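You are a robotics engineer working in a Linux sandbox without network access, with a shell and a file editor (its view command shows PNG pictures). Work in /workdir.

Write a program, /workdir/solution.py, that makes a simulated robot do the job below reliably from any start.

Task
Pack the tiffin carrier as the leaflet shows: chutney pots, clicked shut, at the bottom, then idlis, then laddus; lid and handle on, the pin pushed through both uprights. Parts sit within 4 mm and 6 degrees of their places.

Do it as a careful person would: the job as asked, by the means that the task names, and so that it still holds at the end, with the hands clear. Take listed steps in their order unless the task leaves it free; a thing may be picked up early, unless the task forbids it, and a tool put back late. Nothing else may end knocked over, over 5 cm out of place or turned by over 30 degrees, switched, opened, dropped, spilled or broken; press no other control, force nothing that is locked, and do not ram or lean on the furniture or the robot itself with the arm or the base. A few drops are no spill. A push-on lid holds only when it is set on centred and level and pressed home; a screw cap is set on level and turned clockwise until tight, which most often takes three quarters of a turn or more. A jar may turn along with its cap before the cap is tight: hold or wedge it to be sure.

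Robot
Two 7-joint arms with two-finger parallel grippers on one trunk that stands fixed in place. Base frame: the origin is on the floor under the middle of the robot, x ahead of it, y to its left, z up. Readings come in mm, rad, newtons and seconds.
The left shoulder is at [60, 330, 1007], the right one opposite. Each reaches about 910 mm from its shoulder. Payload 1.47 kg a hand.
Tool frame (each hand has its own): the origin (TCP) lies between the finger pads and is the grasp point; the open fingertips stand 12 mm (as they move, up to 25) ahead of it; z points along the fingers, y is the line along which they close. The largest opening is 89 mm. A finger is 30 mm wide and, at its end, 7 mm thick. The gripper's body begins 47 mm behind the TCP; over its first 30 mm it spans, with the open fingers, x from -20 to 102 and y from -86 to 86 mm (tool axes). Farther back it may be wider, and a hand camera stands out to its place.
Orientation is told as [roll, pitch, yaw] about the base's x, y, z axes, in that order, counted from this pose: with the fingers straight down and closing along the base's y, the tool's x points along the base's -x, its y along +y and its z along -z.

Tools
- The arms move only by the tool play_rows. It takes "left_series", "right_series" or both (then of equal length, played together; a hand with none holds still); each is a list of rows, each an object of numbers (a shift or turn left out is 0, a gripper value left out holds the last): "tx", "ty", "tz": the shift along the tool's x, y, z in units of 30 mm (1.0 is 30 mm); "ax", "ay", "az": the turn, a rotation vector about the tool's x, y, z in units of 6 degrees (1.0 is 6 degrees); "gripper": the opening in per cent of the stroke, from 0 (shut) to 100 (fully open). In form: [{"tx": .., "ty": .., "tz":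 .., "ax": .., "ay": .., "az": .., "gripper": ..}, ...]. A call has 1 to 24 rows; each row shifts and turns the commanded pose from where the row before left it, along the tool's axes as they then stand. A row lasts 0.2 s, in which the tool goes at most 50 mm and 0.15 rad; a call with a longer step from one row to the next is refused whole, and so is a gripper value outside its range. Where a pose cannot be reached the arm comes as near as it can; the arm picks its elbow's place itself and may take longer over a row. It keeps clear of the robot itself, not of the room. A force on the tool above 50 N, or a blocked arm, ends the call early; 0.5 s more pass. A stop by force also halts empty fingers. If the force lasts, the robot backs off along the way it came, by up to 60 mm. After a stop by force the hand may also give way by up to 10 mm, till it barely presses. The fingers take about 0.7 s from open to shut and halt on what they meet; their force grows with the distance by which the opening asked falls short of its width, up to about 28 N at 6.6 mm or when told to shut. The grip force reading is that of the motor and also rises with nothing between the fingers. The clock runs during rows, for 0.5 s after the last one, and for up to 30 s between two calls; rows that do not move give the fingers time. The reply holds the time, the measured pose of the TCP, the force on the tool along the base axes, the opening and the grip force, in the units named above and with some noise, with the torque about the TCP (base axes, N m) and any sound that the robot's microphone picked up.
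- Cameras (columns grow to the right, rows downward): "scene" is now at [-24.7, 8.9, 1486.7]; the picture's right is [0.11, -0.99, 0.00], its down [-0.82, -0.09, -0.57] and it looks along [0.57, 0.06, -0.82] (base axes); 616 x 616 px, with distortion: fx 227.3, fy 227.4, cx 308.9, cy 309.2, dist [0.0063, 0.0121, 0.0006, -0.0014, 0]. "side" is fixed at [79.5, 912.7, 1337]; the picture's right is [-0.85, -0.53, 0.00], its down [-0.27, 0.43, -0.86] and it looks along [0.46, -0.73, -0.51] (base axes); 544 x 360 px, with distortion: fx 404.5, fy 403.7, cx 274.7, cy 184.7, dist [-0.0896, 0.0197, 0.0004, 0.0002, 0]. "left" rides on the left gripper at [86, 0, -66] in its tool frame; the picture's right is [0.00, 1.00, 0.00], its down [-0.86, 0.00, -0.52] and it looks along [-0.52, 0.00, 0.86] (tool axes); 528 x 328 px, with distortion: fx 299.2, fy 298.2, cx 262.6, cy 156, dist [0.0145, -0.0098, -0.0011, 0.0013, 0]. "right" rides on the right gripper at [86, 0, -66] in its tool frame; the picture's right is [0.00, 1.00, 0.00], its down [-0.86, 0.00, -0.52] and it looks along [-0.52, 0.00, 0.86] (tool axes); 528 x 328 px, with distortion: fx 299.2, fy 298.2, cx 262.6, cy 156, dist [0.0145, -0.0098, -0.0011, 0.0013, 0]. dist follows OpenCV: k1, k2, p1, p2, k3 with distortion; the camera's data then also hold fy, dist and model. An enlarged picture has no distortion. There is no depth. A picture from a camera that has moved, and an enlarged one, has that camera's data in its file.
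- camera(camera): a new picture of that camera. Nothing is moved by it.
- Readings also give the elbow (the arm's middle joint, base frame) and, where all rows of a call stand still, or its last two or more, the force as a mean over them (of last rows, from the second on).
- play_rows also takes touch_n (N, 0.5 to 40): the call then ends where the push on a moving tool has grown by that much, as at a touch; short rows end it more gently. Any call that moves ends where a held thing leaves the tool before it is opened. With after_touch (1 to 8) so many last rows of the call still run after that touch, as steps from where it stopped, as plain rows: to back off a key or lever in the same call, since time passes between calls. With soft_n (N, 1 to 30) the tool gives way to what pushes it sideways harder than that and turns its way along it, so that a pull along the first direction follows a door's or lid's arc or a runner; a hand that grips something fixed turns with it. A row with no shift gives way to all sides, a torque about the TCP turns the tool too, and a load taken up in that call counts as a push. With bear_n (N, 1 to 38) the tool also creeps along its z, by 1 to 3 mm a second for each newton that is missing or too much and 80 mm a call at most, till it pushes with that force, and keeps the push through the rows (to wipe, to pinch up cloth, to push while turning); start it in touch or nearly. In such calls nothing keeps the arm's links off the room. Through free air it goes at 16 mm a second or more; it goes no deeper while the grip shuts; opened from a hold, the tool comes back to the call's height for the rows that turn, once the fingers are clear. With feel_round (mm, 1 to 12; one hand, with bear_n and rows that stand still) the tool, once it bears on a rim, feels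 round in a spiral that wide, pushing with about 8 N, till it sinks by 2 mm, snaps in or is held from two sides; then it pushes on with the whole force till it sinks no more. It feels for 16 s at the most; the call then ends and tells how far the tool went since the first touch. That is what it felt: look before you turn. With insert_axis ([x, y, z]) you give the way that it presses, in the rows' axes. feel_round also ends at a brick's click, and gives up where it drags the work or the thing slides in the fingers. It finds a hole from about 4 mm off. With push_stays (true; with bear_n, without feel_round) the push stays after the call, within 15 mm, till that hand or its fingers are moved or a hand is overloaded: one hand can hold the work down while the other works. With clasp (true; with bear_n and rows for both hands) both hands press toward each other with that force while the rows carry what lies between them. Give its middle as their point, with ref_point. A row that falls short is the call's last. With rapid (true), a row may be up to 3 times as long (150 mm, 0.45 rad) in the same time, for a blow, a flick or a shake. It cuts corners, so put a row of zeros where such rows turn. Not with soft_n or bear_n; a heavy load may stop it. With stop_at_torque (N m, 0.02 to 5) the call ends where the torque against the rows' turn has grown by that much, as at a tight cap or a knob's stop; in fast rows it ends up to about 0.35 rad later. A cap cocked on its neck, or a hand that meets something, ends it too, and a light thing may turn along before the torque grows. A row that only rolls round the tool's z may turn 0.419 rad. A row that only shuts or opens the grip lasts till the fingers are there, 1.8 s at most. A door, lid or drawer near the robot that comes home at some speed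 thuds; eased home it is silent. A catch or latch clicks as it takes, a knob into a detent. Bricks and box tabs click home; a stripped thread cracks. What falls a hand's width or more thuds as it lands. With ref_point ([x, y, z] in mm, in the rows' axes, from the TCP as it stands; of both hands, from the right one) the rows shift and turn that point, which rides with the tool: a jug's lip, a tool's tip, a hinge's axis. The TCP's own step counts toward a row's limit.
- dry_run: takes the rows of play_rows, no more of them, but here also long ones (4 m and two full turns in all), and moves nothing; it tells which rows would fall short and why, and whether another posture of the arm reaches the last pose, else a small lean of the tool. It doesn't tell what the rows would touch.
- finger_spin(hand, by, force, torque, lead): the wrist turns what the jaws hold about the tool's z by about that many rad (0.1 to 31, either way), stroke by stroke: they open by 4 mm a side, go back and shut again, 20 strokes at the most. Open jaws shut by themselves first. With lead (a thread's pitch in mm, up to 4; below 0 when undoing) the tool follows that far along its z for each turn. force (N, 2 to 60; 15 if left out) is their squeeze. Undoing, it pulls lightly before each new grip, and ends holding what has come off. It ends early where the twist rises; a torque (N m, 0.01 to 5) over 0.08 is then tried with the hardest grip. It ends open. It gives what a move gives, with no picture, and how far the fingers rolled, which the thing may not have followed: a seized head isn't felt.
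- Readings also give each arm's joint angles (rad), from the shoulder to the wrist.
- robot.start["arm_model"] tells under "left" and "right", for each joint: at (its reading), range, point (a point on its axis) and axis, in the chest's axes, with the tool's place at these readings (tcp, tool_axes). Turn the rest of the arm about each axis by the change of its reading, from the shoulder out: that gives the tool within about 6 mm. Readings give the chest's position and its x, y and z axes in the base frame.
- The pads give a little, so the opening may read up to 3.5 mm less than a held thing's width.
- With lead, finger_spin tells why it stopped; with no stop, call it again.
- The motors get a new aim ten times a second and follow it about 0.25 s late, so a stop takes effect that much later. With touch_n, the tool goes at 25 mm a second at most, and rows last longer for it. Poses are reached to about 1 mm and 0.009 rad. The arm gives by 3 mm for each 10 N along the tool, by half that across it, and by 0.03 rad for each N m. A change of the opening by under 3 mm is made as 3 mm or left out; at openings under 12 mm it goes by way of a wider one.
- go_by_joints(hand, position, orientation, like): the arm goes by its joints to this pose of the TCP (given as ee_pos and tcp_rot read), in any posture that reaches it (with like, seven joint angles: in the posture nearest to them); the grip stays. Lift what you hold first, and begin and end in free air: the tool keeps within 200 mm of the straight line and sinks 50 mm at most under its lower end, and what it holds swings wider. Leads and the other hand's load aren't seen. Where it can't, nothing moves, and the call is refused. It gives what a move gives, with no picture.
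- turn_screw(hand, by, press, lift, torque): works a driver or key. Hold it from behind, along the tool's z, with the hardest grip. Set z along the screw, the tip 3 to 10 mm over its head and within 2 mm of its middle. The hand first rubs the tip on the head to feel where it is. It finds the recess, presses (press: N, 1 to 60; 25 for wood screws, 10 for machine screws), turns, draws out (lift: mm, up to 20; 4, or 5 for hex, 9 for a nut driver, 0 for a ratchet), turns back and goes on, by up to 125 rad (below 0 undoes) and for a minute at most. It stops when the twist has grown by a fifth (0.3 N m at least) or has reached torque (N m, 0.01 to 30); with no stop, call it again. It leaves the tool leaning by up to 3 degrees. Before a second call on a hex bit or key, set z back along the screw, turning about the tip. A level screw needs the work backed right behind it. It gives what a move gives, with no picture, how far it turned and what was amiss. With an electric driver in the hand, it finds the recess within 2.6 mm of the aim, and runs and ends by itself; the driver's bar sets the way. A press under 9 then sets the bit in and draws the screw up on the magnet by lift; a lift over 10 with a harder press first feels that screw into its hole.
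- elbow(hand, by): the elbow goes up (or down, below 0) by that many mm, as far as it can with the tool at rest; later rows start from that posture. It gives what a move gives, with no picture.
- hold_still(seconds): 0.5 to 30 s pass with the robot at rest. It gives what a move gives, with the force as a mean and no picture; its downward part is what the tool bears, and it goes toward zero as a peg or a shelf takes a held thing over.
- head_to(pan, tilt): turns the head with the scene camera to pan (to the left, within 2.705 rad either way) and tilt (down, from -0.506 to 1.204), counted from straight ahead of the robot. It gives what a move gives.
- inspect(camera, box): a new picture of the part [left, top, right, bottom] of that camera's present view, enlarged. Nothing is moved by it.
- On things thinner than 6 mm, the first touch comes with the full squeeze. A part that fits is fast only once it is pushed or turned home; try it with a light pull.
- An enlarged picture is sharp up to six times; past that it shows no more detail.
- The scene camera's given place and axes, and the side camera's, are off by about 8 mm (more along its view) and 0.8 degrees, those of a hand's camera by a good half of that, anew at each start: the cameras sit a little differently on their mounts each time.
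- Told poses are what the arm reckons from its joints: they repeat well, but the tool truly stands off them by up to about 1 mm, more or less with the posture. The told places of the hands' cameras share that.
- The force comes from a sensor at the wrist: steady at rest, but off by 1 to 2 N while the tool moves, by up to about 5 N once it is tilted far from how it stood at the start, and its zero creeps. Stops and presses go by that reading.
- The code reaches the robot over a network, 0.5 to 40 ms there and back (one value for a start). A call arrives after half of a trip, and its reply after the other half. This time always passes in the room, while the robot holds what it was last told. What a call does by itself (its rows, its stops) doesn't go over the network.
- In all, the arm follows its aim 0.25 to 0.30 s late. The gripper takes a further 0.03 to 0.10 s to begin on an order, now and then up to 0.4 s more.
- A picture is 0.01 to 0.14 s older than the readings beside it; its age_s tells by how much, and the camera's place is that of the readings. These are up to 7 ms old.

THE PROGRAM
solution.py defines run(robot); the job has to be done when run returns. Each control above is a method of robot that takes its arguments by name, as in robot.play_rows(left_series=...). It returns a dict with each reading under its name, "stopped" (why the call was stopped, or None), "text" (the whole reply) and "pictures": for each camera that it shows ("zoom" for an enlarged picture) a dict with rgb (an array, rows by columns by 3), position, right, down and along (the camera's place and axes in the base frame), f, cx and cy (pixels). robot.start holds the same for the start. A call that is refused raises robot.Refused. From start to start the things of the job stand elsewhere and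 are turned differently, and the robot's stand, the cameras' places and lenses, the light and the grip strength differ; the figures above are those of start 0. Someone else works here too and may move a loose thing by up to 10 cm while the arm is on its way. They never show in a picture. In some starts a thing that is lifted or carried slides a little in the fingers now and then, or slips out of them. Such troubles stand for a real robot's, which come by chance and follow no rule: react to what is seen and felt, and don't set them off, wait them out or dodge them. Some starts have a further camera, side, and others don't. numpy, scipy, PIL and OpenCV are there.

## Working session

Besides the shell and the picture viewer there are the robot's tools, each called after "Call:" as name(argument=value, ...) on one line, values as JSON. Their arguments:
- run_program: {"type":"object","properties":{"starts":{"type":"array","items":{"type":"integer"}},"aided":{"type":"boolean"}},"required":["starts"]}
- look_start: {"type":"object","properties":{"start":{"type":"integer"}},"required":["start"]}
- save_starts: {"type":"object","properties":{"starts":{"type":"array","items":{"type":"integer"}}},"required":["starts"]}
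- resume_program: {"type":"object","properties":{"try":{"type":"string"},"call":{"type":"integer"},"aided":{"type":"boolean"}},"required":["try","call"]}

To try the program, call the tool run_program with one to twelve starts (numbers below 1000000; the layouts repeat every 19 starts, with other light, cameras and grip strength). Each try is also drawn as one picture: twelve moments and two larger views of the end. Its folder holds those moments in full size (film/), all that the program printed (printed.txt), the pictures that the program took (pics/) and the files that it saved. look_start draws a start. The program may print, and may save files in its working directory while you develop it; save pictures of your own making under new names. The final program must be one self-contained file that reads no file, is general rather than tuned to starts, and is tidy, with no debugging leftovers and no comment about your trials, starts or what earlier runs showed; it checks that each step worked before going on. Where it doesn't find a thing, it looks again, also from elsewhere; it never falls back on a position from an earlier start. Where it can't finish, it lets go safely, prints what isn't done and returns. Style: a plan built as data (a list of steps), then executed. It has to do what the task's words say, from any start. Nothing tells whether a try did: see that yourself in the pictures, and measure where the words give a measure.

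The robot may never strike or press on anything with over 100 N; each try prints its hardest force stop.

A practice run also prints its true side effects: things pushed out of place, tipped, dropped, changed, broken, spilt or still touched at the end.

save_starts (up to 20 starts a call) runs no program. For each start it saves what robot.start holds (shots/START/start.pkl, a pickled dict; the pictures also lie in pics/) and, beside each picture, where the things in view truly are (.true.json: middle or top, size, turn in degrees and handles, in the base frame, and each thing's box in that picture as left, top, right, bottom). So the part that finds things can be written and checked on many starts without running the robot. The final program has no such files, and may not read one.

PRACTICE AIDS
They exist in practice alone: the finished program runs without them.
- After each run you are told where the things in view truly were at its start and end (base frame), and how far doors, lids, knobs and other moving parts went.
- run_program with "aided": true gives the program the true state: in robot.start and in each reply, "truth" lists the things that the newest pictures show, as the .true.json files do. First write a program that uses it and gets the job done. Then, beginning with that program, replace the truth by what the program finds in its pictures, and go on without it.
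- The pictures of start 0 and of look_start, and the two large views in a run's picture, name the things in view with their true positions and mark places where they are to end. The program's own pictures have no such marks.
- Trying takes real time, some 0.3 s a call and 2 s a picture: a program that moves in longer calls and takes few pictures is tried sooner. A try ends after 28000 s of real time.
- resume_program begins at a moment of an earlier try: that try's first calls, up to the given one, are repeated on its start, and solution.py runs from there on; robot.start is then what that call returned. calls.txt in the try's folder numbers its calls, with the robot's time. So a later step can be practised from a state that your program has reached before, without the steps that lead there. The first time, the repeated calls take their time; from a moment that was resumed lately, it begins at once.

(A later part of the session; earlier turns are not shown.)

```bash
cd /workdir; ls; wc -l src/*.py; cat src/a_base.py
```

```text
dev
pics
runs
shots
solution.py
src
start0
  321 src/a_base.py
  269 src/b_shapes.py
  329 src/c_sight.py
  160 src/d_scan.py
  191 src/e_world.py
  188 src/f_plan.py
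  476 src/g_job.py
 1934 total
"""Packs a tiffin carrier as its leaflet shows.

The head camera surveys the table, the hand cameras (calibrated on the table's speckle) measure
each part, and a list of steps is carried out, each checked by sight and by touch.
Units are mm, degrees and newtons, in the robot's base frame unless something else is said.
"""
import functools
import itertools
from dataclasses import dataclass, field

import cv2
import numpy as np
from scipy.optimize import least_squares
from scipy.spatial.transform import Rotation


class Trouble(Exception):
    """A step did not go as it should."""


# ---------------------------------------------------------------- geometry

UP = np.array([0.0, 0.0, 1.0])
FINGERS_DOWN = np.diag([-1.0, 1.0, -1.0])


def wrap(angle, period=360.0):
    return (angle + period / 2) % period - period / 2


def heading(angle):
    return np.array([np.cos(np.radians(angle)), np.sin(np.radians(angle)), 0.0])


def bearing(vector):
    return np.degrees(np.arctan2(vector[1], vector[0]))


def unit(vector):
    return vector / np.linalg.norm(vector, axis=-1, keepdims=True)


def apart(a, b):
    """Distance between two places as seen from above."""
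    return float(np.hypot(a[0] - b[0], a[1] - b[1]))


def turned(yaw=0.0, pitch=0.0, roll=0.0):
    return Rotation.from_euler("xyz", [roll, pitch, yaw], degrees=True).as_matrix()


@dataclass
class Pose:
    """A place p and axes R (columns). `a * b` chains poses, `a(points)` carries points over."""
    p: np.ndarray
    R: np.ndarray = field(default_factory=lambda: np.eye(3))

    def __post_init__(self):
        self.p = np.array(self.p, float)

    def __mul__(self, other):
        return Pose(self.p + self.R @ other.p, self.R @ other.R)

    def __call__(self, points):
        return self.p + np.asarray(points, float) @ self.R.T

    def inverse(self):
        back = np.linalg.inv(self.R)
        return Pose(-back @ self.p, back)

    def shifted(self, by):
        return Pose(self.p + by, self.R)

    def raised(self, by):
        return self.shifted(by * UP)

    def toward(self, other, share):
        turn = Rotation.from_matrix(self.R.T @ other.R).as_rotvec()
        return Pose(self.p + share * (other.p - self.p), self.R @ Rotation.from_rotvec(share * turn).as_matrix())

    def angle_to(self, other):
        return np.degrees(Rotation.from_matrix(self.R.T @ other.R).magnitude())

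    @property
    def yaw(self):
        return bearing(self.R[:, 0])

    @property
    def tilt(self):
        return np.degrees(np.arccos(min(1.0, abs(self.R[2, 2]))))


def standing(place, yaw=0.0):
    """Pose of a thing that stands upright."""
    return Pose(place, turned(yaw))


def tool_pose(place, yaw, lean=0.0, roll=0.0):
    """Fingers down and turned by yaw; a positive lean lifts the hand camera."""
    return Pose(place, turned(yaw, lean, roll) @ FINGERS_DOWN)


def tool_angles(pose):
    """Yaw, lean and roll of a tool pose."""
    return Rotation.from_matrix(pose.R @ FINGERS_DOWN).as_euler("xyz", degrees=True)[::-1]


# ---------------------------------------------------------------- the hand and the arm

STROKE = 88.9
GAZE = np.array([-0.517, 0.0, 0.856]) / np.hypot(0.517, 0.856)
LENS = Pose([86.25, 0.0, -65.5], np.column_stack([[0, 1, 0], np.cross(GAZE, [0, 1, 0]), GAZE]))   # in the tool frame
UPPER_ARM, FOREARM, FOREARM_CRANK = 297.7, 351.2, 12.75
WRIST_BACK, WRIST_SIDE = 247.0, 76.0


def tip_ahead(opening):
    """How far the fingertips stand ahead of the TCP; the fingers swing on 55 mm links."""
    return np.sqrt(55.0 ** 2 - (opening / 2 - 9.0) ** 2) - 30.0


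def viewpoint(target, distance, yaw, lean):
    """The tool pose whose camera looks at target from that distance."""
    pose = tool_pose(target, yaw, lean)
    return pose.shifted(-pose.R @ LENS([0, 0, distance]))


def per_cent(opening):
    return float(np.clip(100.0 * opening / STROKE, 0, 100))


def gently(rows):
    """The shares of a way at which its rows end, with shorter rows at the start and at the end."""
    count = max(1, int(np.ceil(rows)))
    steps = np.ones(count) if count < 2 else np.array([0.4, 0.8] + [1.0] * (count - 2) + [0.8, 0.4])
    return np.cumsum(steps) / steps.sum()


class Arm:
    """One arm: what it can reach, and its moves."""

    def __init__(self, robot, readings, side):
        self.robot, self.readings, self.side = robot, readings, side
        model = robot.start["arm_model"][side]
        chest = Pose(readings["chest position"], np.array(readings["chest axes"]).T)
        self.shoulder = chest(model["point"][1])
        self.sense = np.sign(model["axis"][6][2])
        self.aim = self.pose

    def reading(self, name):
        return np.array(self.readings[f"{self.side}_{name}"], float)

    @property
    def pose(self):
        roll, pitch, yaw = np.degrees(self.reading("tcp_rot"))
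        return tool_pose(self.reading("ee_pos"), yaw, pitch, roll)

    @property
    def width(self):
        return float(self.reading("width"))

    @property
    def squeeze(self):
        return float(self.reading("gripper_force"))

    def twist(self, pose):
        """The tool's yaw counted from the middle of the last joint's range."""
        return wrap(tool_angles(pose)[0] - bearing(pose.p - self.shoulder) - 180.0)

    def slack(self, pose):
        """How easily the arm reaches a pose with its elbow up: below 0 it does not."""
        z = pose.R[:, 2]
        hub = pose.p - WRIST_BACK * z - self.shoulder
        out = unit(hub * [1, 1, 0])
        ahead = unit(out - (out @ z) * z)
        wrist = hub - WRIST_SIDE * ahead
        span = np.linalg.norm(wrist)
        stretch = UPPER_ARM + FOREARM - span - 8.0
        fold = span - 175.0
        if min(stretch, fold) < 0:
            return min(stretch, fold)
        corner = np.arccos((span ** 2 + FOREARM ** 2 - UPPER_ARM ** 2) / (2 * span * FOREARM))
        slope = np.arcsin(wrist[2] / span) - corner - np.radians(FOREARM_CRANK)
        forearm = np.cos(slope) * out + np.sin(slope) * UP
        bend = np.degrees(np.arctan2(forearm @ ahead, forearm @ z))
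        skew = np.degrees(np.arctan2(forearm @ np.cross(z, ahead), abs(forearm @ ahead) + 0.2))
        last = np.degrees(np.arctan2(pose.R[:, 0] @ np.cross(z, ahead), pose.R[:, 0] @ ahead))
        return min(stretch, fold, 2 * (bend - 8.0), 2 * (45.0 - abs(skew)),
                   2 * (158.0 - abs(last) - 0.5 * abs(skew)))

    def within_reach(self, pose):
        """The pose, drawn toward the shoulder as far as the arm's length demands."""
        inward = unit((self.shoulder - pose.p) * [1, 1, 0])
        drawn = (pose.shifted(by * inward) for by in range(0, 120, 3))
        return next((nearer for nearer in drawn if self.slack(nearer) > 2.0), pose)

    def between(self, start, goal, speed, twist):
        """Rows along the straight way, gentle at both ends, that turn the last joint by that twist."""
        first, last = tool_angles(start), tool_angles(goal)
        swing = wrap(bearing(goal.p - self.shoulder) - bearing(start.p - self.shoulder))
        change = np.array([twist + swing, last[1] - first[1], last[2] - first[2]])
        rows = max(np.linalg.norm(goal.p - start.p) / (0.2 * speed), np.linalg.norm(change) / min(7.5, speed / 18.0))
        return [tool_pose(start.p + s * (goal.p - start.p), *(first + s * change)) for s in gently(rows)]

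    def route(self, *goals, speed=200.0):
        """Rows that lead from goal to goal in straight lines."""
        joint = self.sense * np.degrees(self.reading("joint angles")[6])
        rows, twist = [self.aim], joint + wrap(self.twist(self.aim) - joint)
        for goal in goals:
            change = self.twist(goal) - twist
            change = wrap(change) if abs(wrap(change)) < 15.0 else change
            rows += self.between(rows[-1], goal, speed, change)
            twist += change
        return rows[1:]

    def call(self, control, **arguments):
        try:
            reply = getattr(self.robot, control)(**arguments)
        except self.robot.Refused as refusal:
            raise Trouble(f"{control} was refused: {refusal}") from refusal
        self.readings.update(reply)
        return reply

    def play(self, rows, **options):
        return self.call("play_rows", **{f"{self.side}_series": rows}, **options)

    def follow(self, poses, opening=None, **options):
        """Goes through the poses, one a row. Returns why it stopped early, or None."""
        while poses:
            batch, rows = poses[:24], []
            for before, after in zip([self.aim] + batch, batch):
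                step = before.inverse() * after
                turn = Rotation.from_matrix(step.R).as_rotvec(degrees=True)
                values = map(float, [*(step.p / 30.0), *(turn / 6.0)])
                rows.append(dict(zip(("tx", "ty", "tz", "ax", "ay", "az"), values)))
            if opening is not None:
                rows[0]["gripper"], opening = per_cent(opening), None
            stopped = self.play(rows, **options)["stopped"]
            goal, now = batch[-1], self.pose
            off, askew = np.linalg.norm(now.p - goal.p), now.angle_to(goal)
            self.aim = now if stopped or off > 2.0 or askew > 1.0 else goal.toward(now, 0.3)
            if stopped and "left the tool" in stopped and self.squeeze > 0.7 and self.width > 2.0:
                poses = poses[1 + int(np.argmin([np.linalg.norm(p.p - now.p) + 5 * p.angle_to(now) for p in batch])):]
            elif stopped or off > 8.0 or askew > 3.0:
                return stopped or "the arm fell short"
            else:
                poses = poses[24:]
        return None

    def drive(self, poses, opening=None):
        """A move that is expected to meet nothing."""
        stopped = self.follow(poses, opening)
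        if stopped:
            raise Trouble(f"the {self.side} hand was stopped on its way: {stopped}")

    def go(self, *goals, speed=200.0, opening=None):
        self.drive(self.route(*goals, speed=speed), opening)

    def settle(self, goal):
        """Goes to a pose nearby, as exactly as the arm can."""
        for _ in range(2):
            if np.linalg.norm(self.aim.p - goal.p) > 0.6 or self.aim.angle_to(goal) > 0.3:
                self.go(goal, speed=60.0)

    def feel(self, goal, force=4.0, beyond=0.0, via=()):
        """Goes to a pose, and that far beyond it, till it touches. Returns how far short of it it stayed."""
        stretch = goal.p - [self.aim, *via][-1].p
        way = unit(stretch)
        near = goal.shifted(-way * min(5.0, 0.8 * np.linalg.norm(stretch)))
        last = [near.shifted(s * (goal.p + beyond * way - near.p)) for s in np.linspace(0, 1, 4 + int(beyond / 1.5))[1:]]
        stopped = self.follow(self.route(*via, near, speed=60.0) + last, touch_n=force)
        if stopped and "as much as was asked" not in stopped:
            raise Trouble(f"the {self.side} hand was stopped: {stopped}")
        return float((goal.p - self.pose.p) @ way)

    def strain(self, by, rows=2):
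        """Shifts the commanded pose of a tool that bears on something. Returns the reply's text."""
        step = self.aim.R.T @ by / (30.0 * rows)
        return self.play([dict(zip(("tx", "ty", "tz"), map(float, step)))] * rows + [{}] * 2)["text"]

    def press(self, limit):
        """Bears straight down till something snaps, with about that force at most. Returns whether it snapped."""
        start, free = self.pose.p[2], self.reading("force")
        downward = 0.5 * unit((self.shoulder - self.pose.p) * [1, 1, 0]) - UP      # a pushing arm spreads outward
        strained, force, snapped = np.zeros(3), np.zeros(3), False
        while not snapped and force[2] < limit and start - self.pose.p[2] < 4.5 and strained[2] > -35.0:
            step = (5.0 if force[2] < 9.0 else 2.0) * downward + 0.5 * force * [1, 1, 0]
            snapped = "snap" in self.strain(step)
            strained, force = strained + step, self.reading("force") - free
        snapped |= "snap" in self.strain(-strained - max(start - self.pose.p[2] - 1.0, 0.0) * UP, 5)
        self.aim = self.pose
        return snapped

    def swing_up(self, height):
        """Lifts the whole arm about its shoulder, and a little outward, till the tool is that high."""
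        rows = [self.aim]
        while rows[-1].p[2] < height:
            across = unit(np.cross(rows[-1].p - self.shoulder, UP))
            outward = np.sign(self.shoulder[1]) * (len(rows) < 5) * UP
            turn = Rotation.from_rotvec(1.5 * (across + outward), degrees=True).as_matrix()
            rows.append(Pose(self.shoulder, turn) * rows[-1].shifted(-self.shoulder))
        self.drive(rows[1:])

    def tuck(self):
        """Brings the elbow back up where it has swung out."""
        for _ in range(3):
            across = np.cross(UP, unit((self.pose([0, 0, -WRIST_BACK]) - self.shoulder) * [1, 1, 0]))
            if abs(across @ (self.reading("elbow") - self.shoulder)) < 70.0:
                return
            self.call("elbow", hand=self.side, by=100.0)
            self.aim = self.pose

    def grip(self, opening, wait=0):
        self.play([{"gripper": per_cent(opening)}] + [{}] * wait)

    def force(self):
        """The mean force on the tool at rest."""
        self.call("hold_still", seconds=0.5)
        return self.reading("force")
```

```bash
cd /workdir; cat src/b_shapes.py src/c_sight.py
```

```text
# ---------------------------------------------------------------- the parts

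TIN_OUTER, TIN_INNER, TIN_HEIGHT, TIN_FLOOR, TIN_PITCH = 58.5, 55.7, 48.0, 4.0, 44.0
FRAME_DISC, FRAME_FLOOR, FRAME_HEIGHT = 60.0, 4.0, 180.0
UPRIGHT, UPRIGHT_THICKNESS, HOLE_HEIGHT = 62.0, 3.0, 162.5
POT_RADIUS, POT_HEIGHT, CAP_RADIUS, CAP_HEIGHT = 22.0, 30.0, 24.85, 9.0
LID_RADIUS, KNOB_RADIUS, LID_HEIGHT = 58.7, 24.0, 19.0
BAR_HEIGHT, BAR_RADIUS = 50.0, 9.2
PIN_KNOB, PIN_TIP = 12.0, 162.0                # along the pin from the middle of its knob
IDLI_RADIUS, IDLI_HEIGHT, LADDU_RADIUS, LADDU_HEIGHT = 24.0, 23.0, 19.0, 35.0
TRAY = np.array([121.0, 76.0, 12.0])
LEAFLET = np.array([150.0, 211.0, 260.0])      # how far it leans back, half its width, its height


def stroke(*corners, weight=1.0, spacing=1.5):
    """Outline samples along straight lines; each row is a point, a direction and a weight."""
    corners = np.array(corners, float)
    lines = np.diff(corners, axis=0)
    lengths = np.linalg.norm(lines, axis=1)
    counts = np.maximum(np.round(lengths / spacing), 1).astype(int)
    line = np.repeat(np.arange(len(lines)), counts)
    share = (np.arange(len(line)) - (np.cumsum(counts) - counts)[line] + 0.5) / counts[line]
    return np.column_stack([corners[line] + share[:, None] * lines[line], unit(lines)[line], weight * (lengths / counts)[line]])


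def circle(radius, z, spacing=2.0):
    angles = np.linspace(0, 2 * np.pi, max(12, int(2 * np.pi * radius / spacing)), endpoint=False)
    return np.column_stack([radius * np.cos(angles), radius * np.sin(angles), np.full_like(angles, z)])


def ring(radius, z, weight=1.0):
    points = circle(radius, z)
    return np.column_stack([points, np.cross(UP, points) / radius, np.full(len(points), 2.0 * weight)])


def facing(samples, eye, sign=1):
    """The samples on that side of a round thing which faces the eye (or, with sign -1, faces away)."""
    flat = samples[:, :2]
    return samples[sign * np.sum(flat * (eye[:2] - flat), 1) > 0]


def beside_drum(samples, eye, radius, top):
    """The samples that an upright drum about the origin does not hide."""
    points = samples[:, :3]
    way = (eye - points)[:, :2] * np.clip((top - points[:, 2:]) / np.maximum(eye[2] - points[:, 2:], 1e-3), 0, 1)
    along = np.clip(-np.sum(points[:, :2] * way, 1) / (np.sum(way ** 2, 1) + 1e-9), 0, 1)
    return samples[(np.linalg.norm(points[:, :2] + along[:, None] * way, axis=1) > radius) | (points[:, 2] > top)]


def through_mouth(samples, eye, radius, top):
    """The samples that are seen through the round mouth of a vessel."""
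    points = samples[:, :3]
    crossing = points + (eye - points) * (top - points[:, 2:]) / (eye[2] - points[:, 2:])
    return samples[np.linalg.norm(crossing[:, :2], axis=1) < radius]


def contour(cloud, eye, weight=1.0):
    """The silhouette of a convex solid."""
    ahead = unit(cloud.mean(0) - eye)
    right = unit(np.cross(ahead, np.eye(3)[np.abs(ahead).argmin()]))
    rays = cloud - eye
    flat = 1e3 * np.column_stack([rays @ right, rays @ np.cross(ahead, right)]) / (rays @ ahead)[:, None]
    order = cv2.convexHull(flat.astype(np.float32), returnPoints=False).ravel()
    return stroke(*cloud[np.append(order, order[0])], weight=weight)


def slab(corners, thickness, eye, weight=1.0):
    """The visible edges of a convex plate; thickness is the vector from one face to the other."""
    front, thickness = np.array(corners, float), np.array(thickness, float)
    edges = np.roll(front, -1, 0) - front
    outward = np.cross(edges, thickness)
    outward *= np.sign(np.sum(outward * (front - front.mean(0)), 1))[:, None]
    side_seen = np.sum(outward * (eye - front), 1) > 0
    rows = []
    for face, normal in ((front, -thickness), (front + thickness, thickness)):
        face_seen = normal @ (eye - face[0]) > 0
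        rows += [stroke(a, a + edge, weight=weight) for a, edge, seen in zip(face, edges, side_seen) if seen or face_seen]
    return np.vstack(rows + [stroke(a, a + thickness, weight=weight)
                             for a, seen in zip(front, side_seen | np.roll(side_seen, 1)) if seen])


def drum(radius, bottom, top, spacing=4.0):
    """Points on the wall of an upright drum."""
    return np.vstack([circle(radius, z, spacing) for z in np.linspace(bottom, top, int((top - bottom) / spacing) + 2)])


def roller(radius, first, last, z=0.0):
    """Points on the wall of a drum that lies along x."""
    return drum(radius, first, last, 2.5)[:, ::-1] + z * UP


def block(low, high, spacing=4.0):
    """Points that fill a box."""
    axes = [np.linspace(a, b, int(abs(b - a) / spacing) + 2) for a, b in zip(low, high)]
    return np.stack(np.meshgrid(*axes), -1).reshape(-1, 3)


def bun(radius, height, fullness):
    """Points on a round piece of food."""
    levels = [circle(1.0, np.sin(a), 0.17) * [np.cos(a) ** fullness, np.cos(a) ** fullness, 1]
              for a in np.linspace(-1.5, 1.5, 19)]
    return np.vstack(levels) * [radius, radius, height / 2] + height / 2 * UP


def lathe(*profile):
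    """Points on a round thing whose profile runs through these radii and heights."""
    corners = np.array(profile, float)
    between = np.vstack([corners, (corners[1:] + corners[:-1]) / 2])
    return np.vstack([circle(radius, z, 3.0) for radius, z in between])


def rounded_rectangle(half_x, half_y, radius, z):
    angles = np.radians(np.arange(7.5, 360, 15))
    arcs = np.column_stack([np.cos(angles), np.sin(angles)])
    flat = np.sign(arcs) * [half_x - radius, half_y - radius] + radius * arcs
    return np.column_stack([flat, np.full(len(flat), z)])


def rim_outline(eye):
    return np.vstack([ring(TIN_OUTER - 0.3, TIN_HEIGHT), facing(ring(TIN_INNER - 0.2, TIN_HEIGHT, 0.7), eye),
                      facing(ring(TIN_INNER - 0.2, TIN_HEIGHT - 0.9, 0.7), eye, -1)])


def lug_outline(eye):
    plates = [slab([[sx * 58.5, y, 24], [sx * 67, y, 24], [sx * 67, y, 40], [sx * 58.5, y, 40]], [0, 1.6, 0], eye)
              for sx in (-1, 1) for y in (-11.0, 9.4)]
    samples = beside_drum(np.vstack(plates), eye, TIN_OUTER, TIN_HEIGHT)
    return samples[(samples[:, 2] > 39.9) | (np.abs(samples[:, 0]) > 66.9)]


def tin_outline(eye):
    floor = through_mouth(np.vstack([ring(53.0, 3.6, 0.5), ring(TIN_INNER, 6.0, 0.5)]), eye, TIN_INNER, TIN_HEIGHT)
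    return np.vstack([rim_outline(eye), floor, facing(ring(57.0, 6.2, 0.7), eye), lug_outline(eye)])


def upright_outline(eye, above=FRAME_FLOOR):
    """The frame's two uprights, from that height up."""
    profile = [(-8, above), (8, above), (8, 173), (3, FRAME_HEIGHT), (-3, FRAME_HEIGHT), (-8, 173)]
    samples = np.vstack([slab([[x - UPRIGHT_THICKNESS / 2, y, z] for y, z in profile], [UPRIGHT_THICKNESS, 0, 0], eye)
                         for x in (-UPRIGHT, UPRIGHT)])
    samples[:, 6] *= np.where(samples[:, 2] > 172.0, 2.0, 0.35)
    return samples[samples[:, 2] > above + 0.1]


def disc_outline(_eye):
    return ring(FRAME_DISC, FRAME_FLOOR)


def frame_outline(eye):
    return np.vstack([disc_outline(eye), upright_outline(eye)])


def pot_outline(eye):
    wall = contour(SOLIDS["pot"][0], eye)
    wall[wall[:, 2] < POT_HEIGHT - 0.1, 6] *= 0.5
    chutney = through_mouth(ring(19.7, 24.5, 0.7), eye, POT_RADIUS - 1.0, POT_HEIGHT)
    return np.vstack([wall, facing(ring(POT_RADIUS - 1.0, POT_HEIGHT), eye), chutney])


def cap_outline(eye):
    return np.vstack([contour(SOLIDS["cap"][0], eye), facing(ring(CAP_RADIUS, CAP_HEIGHT - 1.0, 0.3), eye),
                      ring(20.0, CAP_HEIGHT, 0.4)])


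def lid_outline(eye):
    edge = beside_drum(ring(LID_RADIUS, 6.0), eye, KNOB_RADIUS, LID_HEIGHT)
    return np.vstack([edge, ring(KNOB_RADIUS - 1.1, LID_HEIGHT), facing(ring(KNOB_RADIUS, 10.0, 0.5), eye)])


def plate_outline(_eye):
    """The top of the handle's plate with its two slots."""
    def oblong(x0, x1, y, weight):
        return stroke(*[[x, side * y, 3.0] for x, side in ((x0, -1), (x1, -1), (x1, 1), (x0, 1), (x0, -1))], weight=weight)

    return np.vstack([oblong(-69, 69, 15, 1.0), oblong(59.4, 64.6, 9, 1.5), oblong(-64.6, -59.4, 9, 1.5)])


def handle_outline(eye):
    return np.vstack([plate_outline(eye), contour(SOLIDS["handle"][1], eye)])


def shaft_outline(eye):
    samples = contour(SOLIDS["pin"][1], eye)
    return samples[samples[:, 0] > PIN_KNOB + 4]


def pin_outline(eye):
    return np.vstack([contour(SOLIDS["pin"][0], eye, 2.0), shaft_outline(eye)])


def tray_outline(_eye):
    corners = rounded_rectangle(*TRAY[:2], 18.0, TRAY[2])
    return stroke(*corners, corners[0], spacing=3.0)


def leaflet_outline(_eye):
    back, side, top = LEAFLET
    return stroke([back / 3, -side, top / 3], [0, -side, 0], [0, side, 0], [back / 3, side, top / 3], spacing=4.0)


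def silhouette(kind):
    return lambda eye: contour(SOLIDS[kind][0], eye)


SOLIDS = {
    "frame": [drum(FRAME_DISC, 0, FRAME_FLOOR)]
    + [block([x - 1.5, -8, 0], [x + 1.5, 8, FRAME_HEIGHT]) for x in (-UPRIGHT, UPRIGHT)],
    "tin": [np.vstack([drum(TIN_OUTER, 0, TIN_HEIGHT), drum(TIN_INNER, 20, TIN_HEIGHT, 3.0)])]
    + [block([x, -11, 24], [x + 8, 11, 40]) for x in (-67, 59)],
    "pot": [np.vstack([drum(POT_RADIUS, 25, POT_HEIGHT, 2.0), drum(20.8, 0, 20)])],
    "cap": [drum(CAP_RADIUS, 0, CAP_HEIGHT - 1.0, 2.0)],
    "idli": [lathe((16.6, 0), (23.4, 6.5), (23.6, 14), (21.5, 17.7), (11.2, 22.9))],
    "laddu": [bun(LADDU_RADIUS, LADDU_HEIGHT, 0.76)],
    "lid": [np.vstack([drum(LID_RADIUS, 0, 6), circle(42, 9, 5)]), drum(KNOB_RADIUS, 10, LID_HEIGHT)],
    "handle": [block([-69, -15, 0], [69, 15, 3]), roller(BAR_RADIUS, -30, 30, BAR_HEIGHT)]
    + [block([x - 2, -12, 3], [x + 2, 12, BAR_HEIGHT]) for x in (-44, 44)],
    "pin": [roller(7.6, -PIN_KNOB, PIN_KNOB),
            np.vstack([roller(2.3, PIN_KNOB, PIN_TIP - 4), roller(0.6, PIN_TIP - 0.1, PIN_TIP)])],
    "tray": [tray_outline(None)[:, :3]],
    "wall": [block([-400, 0, 0], [400, 0, 420], 12.0)],
    "leaflet": [block([0, -1, 0], [1, 1, 0], 0.04) @ [LEAFLET * [1, 0, 1], LEAFLET * [0, 1, 0], [0, 0, 0]]],
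}
OUTLINES = {
    "frame": frame_outline, "tin": tin_outline, "pot": pot_outline, "cap": cap_outline,
    "idli": silhouette("idli"), "laddu": silhouette("laddu"), "lid": lid_outline, "handle": handle_outline,
    "pin": pin_outline, "tray": tray_outline, "leaflet": leaflet_outline,
}
TWO_PARTS = {"tin": (rim_outline, lug_outline), "frame": (disc_outline, upright_outline)}
FOOD = ("idli", "laddu")
SMALL = ("pot", "cap", *FOOD)
ROUND = (*SMALL, "lid")


def finger_boxes(opening):
    """The moving parts of the gripper in the tool frame, each as its lowest and highest corner."""
    half, tip = opening / 2, tip_ahead(opening)
    parts = [(15.5, half, half + 6.7, tip - 40, tip), (8, half, half + 14, tip - 40, tip - 7),
             (14, half - 4, half + 17, tip - 56, tip - 38), (10, half, half + 28, tip - 66, tip - 52),
             (6, half, half + 46, tip - 84, tip - 62)]
    return np.array([[[-x, min(side * y0, side * y1), z0], [x, max(side * y0, side * y1), z1]]
                     for x, y0, y1, z0, z1 in parts for side in (-1, 1)])


BODY_BOXES = np.array([                        # the rest of the hand: body, flange, camera, its stalk, cable box
    [[-24, -52, -70], [29.5, 52, -49]], [[-27, -50, -90], [31, 50, -70]], [[-32, -48, -115], [33.5, 48, -90]],
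    [[-38, -46, -290], [38, 46, -115]], [[72, -15, -104], [110, 15, -65]], [[33, -12, -130], [85, 12, -88]],
    [[-59, -16, -120], [-33, 16, -83]]])


def finger_outline(opening):
    """The silhouette of the two fingertips, as their own camera sees it."""
    half, tip = opening / 2, tip_ahead(opening)

    def plate(half_x, radius, end, y0, y1):
        flat = rounded_rectangle(half_x, 30.0, radius, 0.0)
        return np.vstack([np.column_stack([flat[:, 0], np.full(len(flat), y), flat[:, 1] + end - 30]) for y in (y0, y1)])

    def outline(eye):
        rows = []
        for side in (-1, 1):
            rubber = contour(plate(15.0, 3.0, tip - 1, side * half, side * (half + 1.5)), eye)
            metal = contour(plate(16.0, 4.0, tip, side * (half + 1.5), side * (half + 6.5)), eye)
            rows.append(rubber[(np.abs(rubber[:, 1]) < half + 0.1) & (rubber[:, 2] > tip - 25)])
            rows.append(metal[(np.abs(metal[:, 1]) > half + 1.6) & (metal[:, 2] > tip - 14)])
        return np.vstack(rows)

    return outline


# ---------------------------------------------------------------- pictures

def sample(image, spots):
    """The image's values at these pixels, interpolated; 0 outside of it."""
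    flat = np.asarray(spots, np.float32).reshape(-1, 2)
    rows = -(-len(flat) // 1024)
    padded = np.resize(flat, (rows, 1024, 2))
    values = cv2.remap(image, padded[..., 0], padded[..., 1], cv2.INTER_LINEAR)
    return values.reshape(rows * 1024, -1)[:len(flat)].reshape(spots.shape[:-1] + image.shape[2:])


def edge_tensor(rgb, sigma):
    """Per pixel, how the colour changes along x, along both and along y, in units of the picture's grain."""
    smooth = cv2.GaussianBlur(np.log(rgb + 12.0), (0, 0), sigma)
    dx, dy = cv2.Sobel(smooth, -1, 1, 0), cv2.Sobel(smooth, -1, 0, 1)
    tensor = np.dstack([(a * b).sum(-1) for a, b in ((dx, dx), (dx, dy), (dy, dy))])
    energy = (tensor[..., 0] + tensor[..., 2])[rgb.max(-1) > 0]
    return tensor / np.float32(max(np.median(energy), 0.004 / sigma ** 2))


def chroma(rgb):
    """Logarithms of red against green, of blue against green, and of green."""
    light = np.log(cv2.GaussianBlur(rgb, (0, 0), 1.0) + 4.0)
    return np.dstack([light[..., 0] - light[..., 1], light[..., 2] - light[..., 1], light[..., 1]])


def table_colour(pictures):
    """The commonest greenish colour in these pictures: the table's, as their camera shows it."""
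    colours = np.vstack([chroma(rgb)[::3, ::3].reshape(-1, 3) for rgb in pictures])
    colours = colours[(colours[:, 0] < -0.02) & (np.abs(colours[:, 1] + 0.2) < 0.3) & (colours[:, 2] > 3.3)]
    counts, *edges = np.histogram2d(colours[:, 0], colours[:, 1], 100, [[-0.8, 0.2]] * 2)
    peak = np.unravel_index(cv2.GaussianBlur(counts, (0, 0), 2.0).argmax(), counts.shape)
    middle = [edge[index] for edge, index in zip(edges, peak)]
    return np.median(colours[np.linalg.norm(colours[:, :2] - middle, axis=1) < 0.08], 0)


COLOURS = {                                    # tests on the chroma, counted from the table's
    "table": lambda r, b, g: (np.abs(r) < 0.095) & (np.abs(b) < 0.13) & (g > -1.2),
    "cap": lambda r, b, g: (r > 0.75) & (b > -0.2),
    "laddu": lambda r, b, g: (r > 0.36) & (b < -0.4),
    "pot": lambda r, b, g: (r < 0.07) & (b + r < -0.17) & (b < -0.1),
    "tray": lambda r, b, g: (b > 0.25) & (b - r > 0.25),
    "pale": lambda r, b, g: (np.abs(r - 0.24) < 0.15) & (np.abs(b - 0.1) < 0.2) & (g > -0.6),
    "black": lambda r, b, g: ((np.abs(r - 0.2) < 0.15) & (np.abs(b - 0.14) < 0.18)) * np.clip(-2.0 * g, 0, 1),
}


class View:
    """An undistorted picture with its camera's pose (x right, y down, z along)."""

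    def __init__(self, picture, mounting=None, table=None):
        u, _, v = np.linalg.svd(np.array([picture["right"], picture["down"], picture["along"]], float).T)
        self.told = Pose(picture["position"], u @ v)
        self.camera = self.told * mounting if mounting else self.told
        self.f, self.centre = picture["f"], np.array([picture["cx"], picture["cy"]])
        self.rgb = np.asarray(picture["rgb"], np.float32)
        self.table, self.tool, self.opening = table, None, None
        self.clear = np.zeros(self.rgb.shape[:2], np.uint8)
        self.clear[3:-3, 3:-3] = 1
        self.tensors = {}

    def pixels(self, points):
        local = (np.asarray(points, float) - self.camera.p) @ self.camera.R
        return self.centre + self.f * local[..., :2] / np.maximum(local[..., 2:], 1.0)

    def grain(self, place):
        """How many mm a pixel covers at that place."""
        return max((place - self.camera.p) @ self.camera.R[:, 2], 30.0) / self.f

    def on_plane(self, pixels, z):
        """Where the rays through these pixels meet the level plane at height z."""
        flat = (np.asarray(pixels, float) - self.centre) / self.f
        rays = np.concatenate([flat, np.ones_like(flat[..., :1])], -1) @ self.camera.R.T
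        return self.camera.p + rays * (z - self.camera.p[2]) / rays[..., 2:]

    def from_above(self, chart, z, image=None):
        """The picture redrawn on a chart, true for what lies at height z; black where unseen."""
        image = self.rgb if image is None else image.astype(np.float32)
        fineness = chart.scale / self.grain(chart.place(np.array(chart.shape[::-1]) / 2, z))
        image = cv2.GaussianBlur(image, (0, 0), 0.4 * fineness) if fineness > 1.3 else image
        return sample(image, self.pixels(chart.grid(z)))

    def tints(self):
        """The chroma counted from the table's, and the brightness from that of the table nearby."""
        r, b, g = np.moveaxis(chroma(self.rgb) - self.table, -1, 0)
        bare = np.float32(COLOURS["table"](r, b, g))
        light, share = (cv2.blur(cv2.blur(layer, (91, 91)), (61, 61)) for layer in (g * bare, bare))
        return r, b, g - light / (share + 0.005)

    def coloured(self, name):
        return np.float32(COLOURS[name](*self.tints)) * self.clear

    def hide(self, solids, margin=1.0):
        """Leaves out what these convex solids cover, and a margin round them."""
        for cloud in solids:
            hull = cv2.convexHull(np.clip(self.pixels(cloud), -5000, 5000).astype(np.int32))
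            cv2.fillConvexPoly(self.clear, hull, 0)
            cv2.polylines(self.clear, [hull], True, 0, 1 + int(2 * margin / self.grain(cloud.mean(0))))

    def confine(self, cloud):
        """Leaves out all that lies round these points."""
        hull = cv2.convexHull(np.clip(self.pixels(cloud), -5000, 5000).astype(np.int32))
        self.clear &= cv2.fillConvexPoly(np.zeros_like(self.clear), hull, 1)

    def shows(self, points):
        return sample(self.clear, self.pixels(points)) > 0

    def contrast(self, spots, normals, sigma):
        """How strongly an edge runs through these pixels, across these directions."""
        if sigma not in self.tensors:
            self.tensors[sigma] = edge_tensor(self.rgb, sigma)
        xx, xy, yy = np.moveaxis(sample(self.tensors[sigma], spots), -1, 0)
        across = np.maximum(xx * normals[..., 0] ** 2 + 2 * xy * normals.prod(-1) + yy * normals[..., 1] ** 2, 0)
        along = np.maximum(xx + yy - across, 0)
        return np.maximum(np.sqrt(across) - 0.8 * np.sqrt(along), 0)

    def trace(self, points, directions):
        """Pixels of outline samples, and the unit normals there."""
        spots = self.pixels(points)
        ahead = self.pixels(points + 0.05 * directions) - spots + 1e-9
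        return spots, unit(ahead[..., ::-1] * [1, -1])


class Chart:
    """A grid over the table: columns run along x, rows along y."""

    def __init__(self, low, high, scale):
        self.low, self.scale = np.array(low[:2], float), scale
        self.shape = tuple(np.ceil((np.array(high[:2]) - self.low) / scale).astype(int)[::-1])

    @staticmethod
    def around(place, radius, scale):
        return Chart(np.array(place[:2]) - radius, np.array(place[:2]) + radius, scale)

    def place(self, cell, z):
        flat = self.low + self.scale * np.asarray(cell, float)
        return np.concatenate([flat, np.full_like(flat[..., :1], z)], -1)

    def grid(self, z):
        return self.place(np.dstack(np.meshgrid(np.arange(self.shape[1]), np.arange(self.shape[0]))), z)


def disc_kernel(radius):
    size = 2 * int(round(radius)) + 1
    return cv2.getStructuringElement(cv2.MORPH_ELLIPSE, (size, size))


# ---------------------------------------------------------------- fitting outlines

ON_TABLE = (20, 20, 0, 0, 0, 10)               # how freely a fit may shift (mm) and turn (degrees)
UNTURNED = (20, 20, 0, 0, 0, 0)


def search(view, outline, poses, shifts=((0, 0, 0),), step=1.5):
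    """Of these poses, each shifted in all these ways, the one at which an outline lies on the most edges."""
    sigma = min((1.0, 1.6, 2.5, 4.0, 6.5), key=lambda s: abs(s - 0.55 * step / view.grain(poses[0].p)))
    shifts, best = np.array(shifts, float), (-1.0, poses[0])
    for start in poses:
        samples = outline(start.inverse()(view.camera.p))
        samples = samples[::1 + len(samples) // 200]
        points = start(samples[:, :3])
        spots = view.pixels(points + shifts[:, None])
        normals = view.trace(points, samples[:, 3:6] @ start.R.T)[1]
        found = np.where(sample(view.clear, spots) > 0, np.tanh(view.contrast(spots, normals, sigma) / 3.0), 0.15)
        scores = found @ samples[:, 6] / (samples[:, 6].sum() + 1e-6)
        if scores.max() > best[0]:
            best = (scores.max(), start.shifted(shifts[scores.argmax()]))
    return best[1]


def spun(pose, turn, step=2.0):
    """The pose turned about its own z, by up to that much either way."""
    return [Pose(pose.p, pose.R @ turned(yaw)) for yaw in step * np.arange(-(turn // step), turn // step + 1)]


def square(reach, step, axes=((1, 0, 0), (0, 1, 0))):
    """Shifts that cover a square, or as many dimensions as there are axes."""
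    ticks = step * np.arange(-round(reach / step), round(reach / step) + 1)
    return np.array(list(itertools.product(ticks, repeat=len(axes)))) @ np.array(axes, float)


def nearest_edges(view, samples, pose, reach):
    """For each outline sample: its pixel, its normal, how far off the edge lies, and how clear that edge is."""
    spots, normals = view.trace(pose(samples[:, :3]), samples[:, 3:6] @ pose.R.T)
    offsets = np.arange(-np.ceil(reach) - 0.5, np.ceil(reach) + 0.6, 0.5)
    profile = view.contrast(spots[:, None] + offsets[:, None] * normals[:, None], normals[:, None], 1.0)
    before, here, after = profile[:, :-2], profile[:, 1:-1], profile[:, 2:]
    peaks = np.where((here > before) & (here >= after), np.tanh(here / 3.0) ** 2, 0.0)
    pick = (np.arange(len(spots)), (peaks * (1 + 0.1 * np.log1p(here)) / (1 + (offsets[1:-1] / reach) ** 2 * 2)).argmax(1))
    fine = 0.25 * (before[pick] - after[pick]) / np.minimum(before[pick] - 2 * here[pick] + after[pick], -1e-6)
    return spots, normals, offsets[1:-1][pick[1]] + np.clip(fine, -0.25, 0.25), peaks[pick]


def fit(views, outline, pose, freedom, reach=2.5, leeway=0.6, pivot=None):
    """Draws an outline onto the nearest edges in these views. Freedom is told in the axes of the pivot, or the pose.

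    Returns the pose, the share of the outline in view that lies on edges, and the share that is in view.
    """
    free, pivot = np.flatnonzero(freedom), pivot or pose
    from_pivot = pivot.inverse() * pose
    spread, values = np.array(freedom, float)[free], np.zeros(len(free))

    def moved(change):
        full = np.zeros(6)
        full[free] = change
        return pivot * Pose(full[:3], Rotation.from_rotvec(full[3:], degrees=True).as_matrix()) * from_pivot

    for span in (reach, reach, reach / 2, leeway, leeway, leeway):
        now, tally = moved(values), np.zeros(3)
        probes = [moved(values + 0.05 * axis) for axis in np.eye(len(free))]
        normal_matrix, pull = np.diag(spread ** -2.0), -values / spread ** 2
        for view in views:
            samples = outline(now.inverse()(view.camera.p))
            tally[2] += samples[:, 6].sum()
            samples = samples[view.shows(now(samples[:, :3]))]
            if len(samples) == 0:
                continue
            grain = view.grain(now(samples[:, :3]).mean(0))
            width = max(span / grain, 1.0)
            spots, normals, offsets, clarity = nearest_edges(view, samples, now, 1.5 * width)
            slopes = np.column_stack([np.sum((view.pixels(p(samples[:, :3])) - spots) * normals, 1) / 0.05 for p in probes])
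            weights = samples[:, 6] * clarity / (1 + (1.5 * offsets / width) ** 2) * grain ** 2 / 1.5
            normal_matrix += slopes.T @ (weights[:, None] * slopes)
            pull += slopes.T @ (weights * offsets)
            tally[:2] += [samples[:, 6] @ (clarity * (np.abs(offsets) <= max(width, 1.4))), samples[:, 6].sum()]
        values = values + np.linalg.solve(normal_matrix, pull)
    return moved(values), tally[0] / (tally[1] + 1e-6), tally[1] / (tally[2] + 1e-6)


# ---------------------------------------------------------------- calibration

def speckle(view, chart, z):
    """The table's fine texture from above, and where it is seen."""
    seen = (view.from_above(chart, z, view.coloured("table")) > 0.5).astype(np.uint8)
    seen = cv2.erode(cv2.morphologyEx(seen, cv2.MORPH_CLOSE, disc_kernel(1)), disc_kernel(3)).astype(np.float32)
    light = np.log(view.from_above(chart, z).sum(-1) + 3.0) * seen

    def mean(sigma):
        return cv2.GaussianBlur(light, (0, 0), sigma) / (cv2.GaussianBlur(seen, (0, 0), sigma) + 1e-3)

    return np.clip(mean(0.9) - mean(4.0), -0.05, 0.05) * seen, seen


def same_spots(first, second, reach, half=22):
    """Pairs of chart cells at which two speckle images show the same patch."""
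    pairs, edge = [], half + reach
    for row, column in itertools.product(*(range(edge, n - edge, 32) for n in first[0].shape)):
        patch = np.s_[row - half:row + half + 1, column - half:column + half + 1]
        if min(first[1][patch].mean(), second[1][patch].mean()) < 0.9:
            continue
        surround = second[0][row - edge:row + edge + 1, column - edge:column + edge + 1]
        match = cv2.matchTemplate(surround, first[0][patch], cv2.TM_CCOEFF_NORMED)
        _, best, _, (u, v) = cv2.minMaxLoc(match)
        if best > 0.35 and 0 < min(u, v) and max(u, v) < 2 * reach:
            below = np.array([match[v, u - 1], match[v - 1, u]])
            above = np.array([match[v, u + 1], match[v + 1, u]])
            peak = np.array([u, v]) + 0.5 * (below - above) / (below - 2 * best + above)
            pairs.append([[column, row], peak - reach + [column, row]])
    return np.array(pairs, float).reshape(-1, 2, 2)


def fingertips_seen(view, first_time):
    """The point between the fingertips, in the axes of the camera that shows them."""
    outline, pose = finger_outline(view.opening), view.tool
    if first_time:
        pose = search(view, outline, [pose], square(12, 1.5, view.camera.R.T))
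    pose, support, _ = fit([view], outline, pose, (20, 20, 20, 0, 0, 0), reach=1.5, leeway=0.3)
    if support < 0.5:
        raise Trouble("a hand camera does not show its fingers clearly")
    return view.camera.inverse()(pose([0, 0, tip_ahead(view.opening)]))


def align(pairs, target, apply, guess, spread, reach, radius=260.0):
    """Finds the values for which the pairs of views agree on the table round target.

    apply(values) sets the views' cameras accordingly and returns the table's height.
    """
    def misfit(values):
        z = apply(values)
        gaps = [(a.on_plane(here, z) - b.on_plane(there, z))[:, :2].ravel() for a, b, here, there in links]
        return np.concatenate(gaps + [values / spread])

    chart, height, links = Chart.around(target, radius, 1.15), apply(guess), []
    textures = {view: speckle(view, chart, height) for view in set(itertools.chain(*pairs))}
    for a, b in pairs:
        spots = chart.place(same_spots(textures[a], textures[b], reach), height)
        if len(spots) > 3:
            links.append((a, b, a.pixels(spots[:, 0]), b.pixels(spots[:, 1])))
    if len(links) < 4:
        raise Trouble("too little of the table was seen to calibrate a camera")
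    for scale in (6.0, 2.0, 0.7):
        guess = least_squares(misfit, guess, loss="cauchy", f_scale=scale).x
    if np.median(np.abs(misfit(guess))) > 1.0:
        raise Trouble("the views of the table do not agree")
    return guess


def calibrate_hand(views, fingers, target):
    """How a hand camera sits on its mount, and the table's height.

    The view of the fingers fixes the camera's place; views of one spot from several sides fix its turn.
    """
    def apply(values):
        turn = Rotation.from_rotvec(values[:3] / 300.0).as_matrix()
        for view in [*views, fingers]:
            view.camera = view.told * Pose(truly - turn @ seen, turn)
        return target[2] + values[3]

    truly, found = fingers.told.inverse()(fingers.tool([0, 0, tip_ahead(fingers.opening)])), np.zeros(4)
    for reach in (20, 4):
        seen = fingertips_seen(fingers, first_time=reach > 4)
        found = align(list(itertools.combinations(views, 2)), target, apply, found, 10.0, reach)
        height = apply(found)
    return fingers.told.inverse() * fingers.camera, height


def calibrate_head(tiles, views, target):
    """How the head camera sits on its mount, from what it shares with calibrated views."""
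    def apply(values):
        for tile in tiles:
            tile.camera = tile.told * Pose(values[:3], Rotation.from_rotvec(values[3:] / 600.0).as_matrix())
        return target[2]

    found = np.zeros(6)
    for reach in (36, 4):
        found = align(list(itertools.product(tiles, views)), target, apply, found, 8.0, reach, 520.0)
    apply(found)
    return tiles[0].told.inverse() * tiles[0].camera
```

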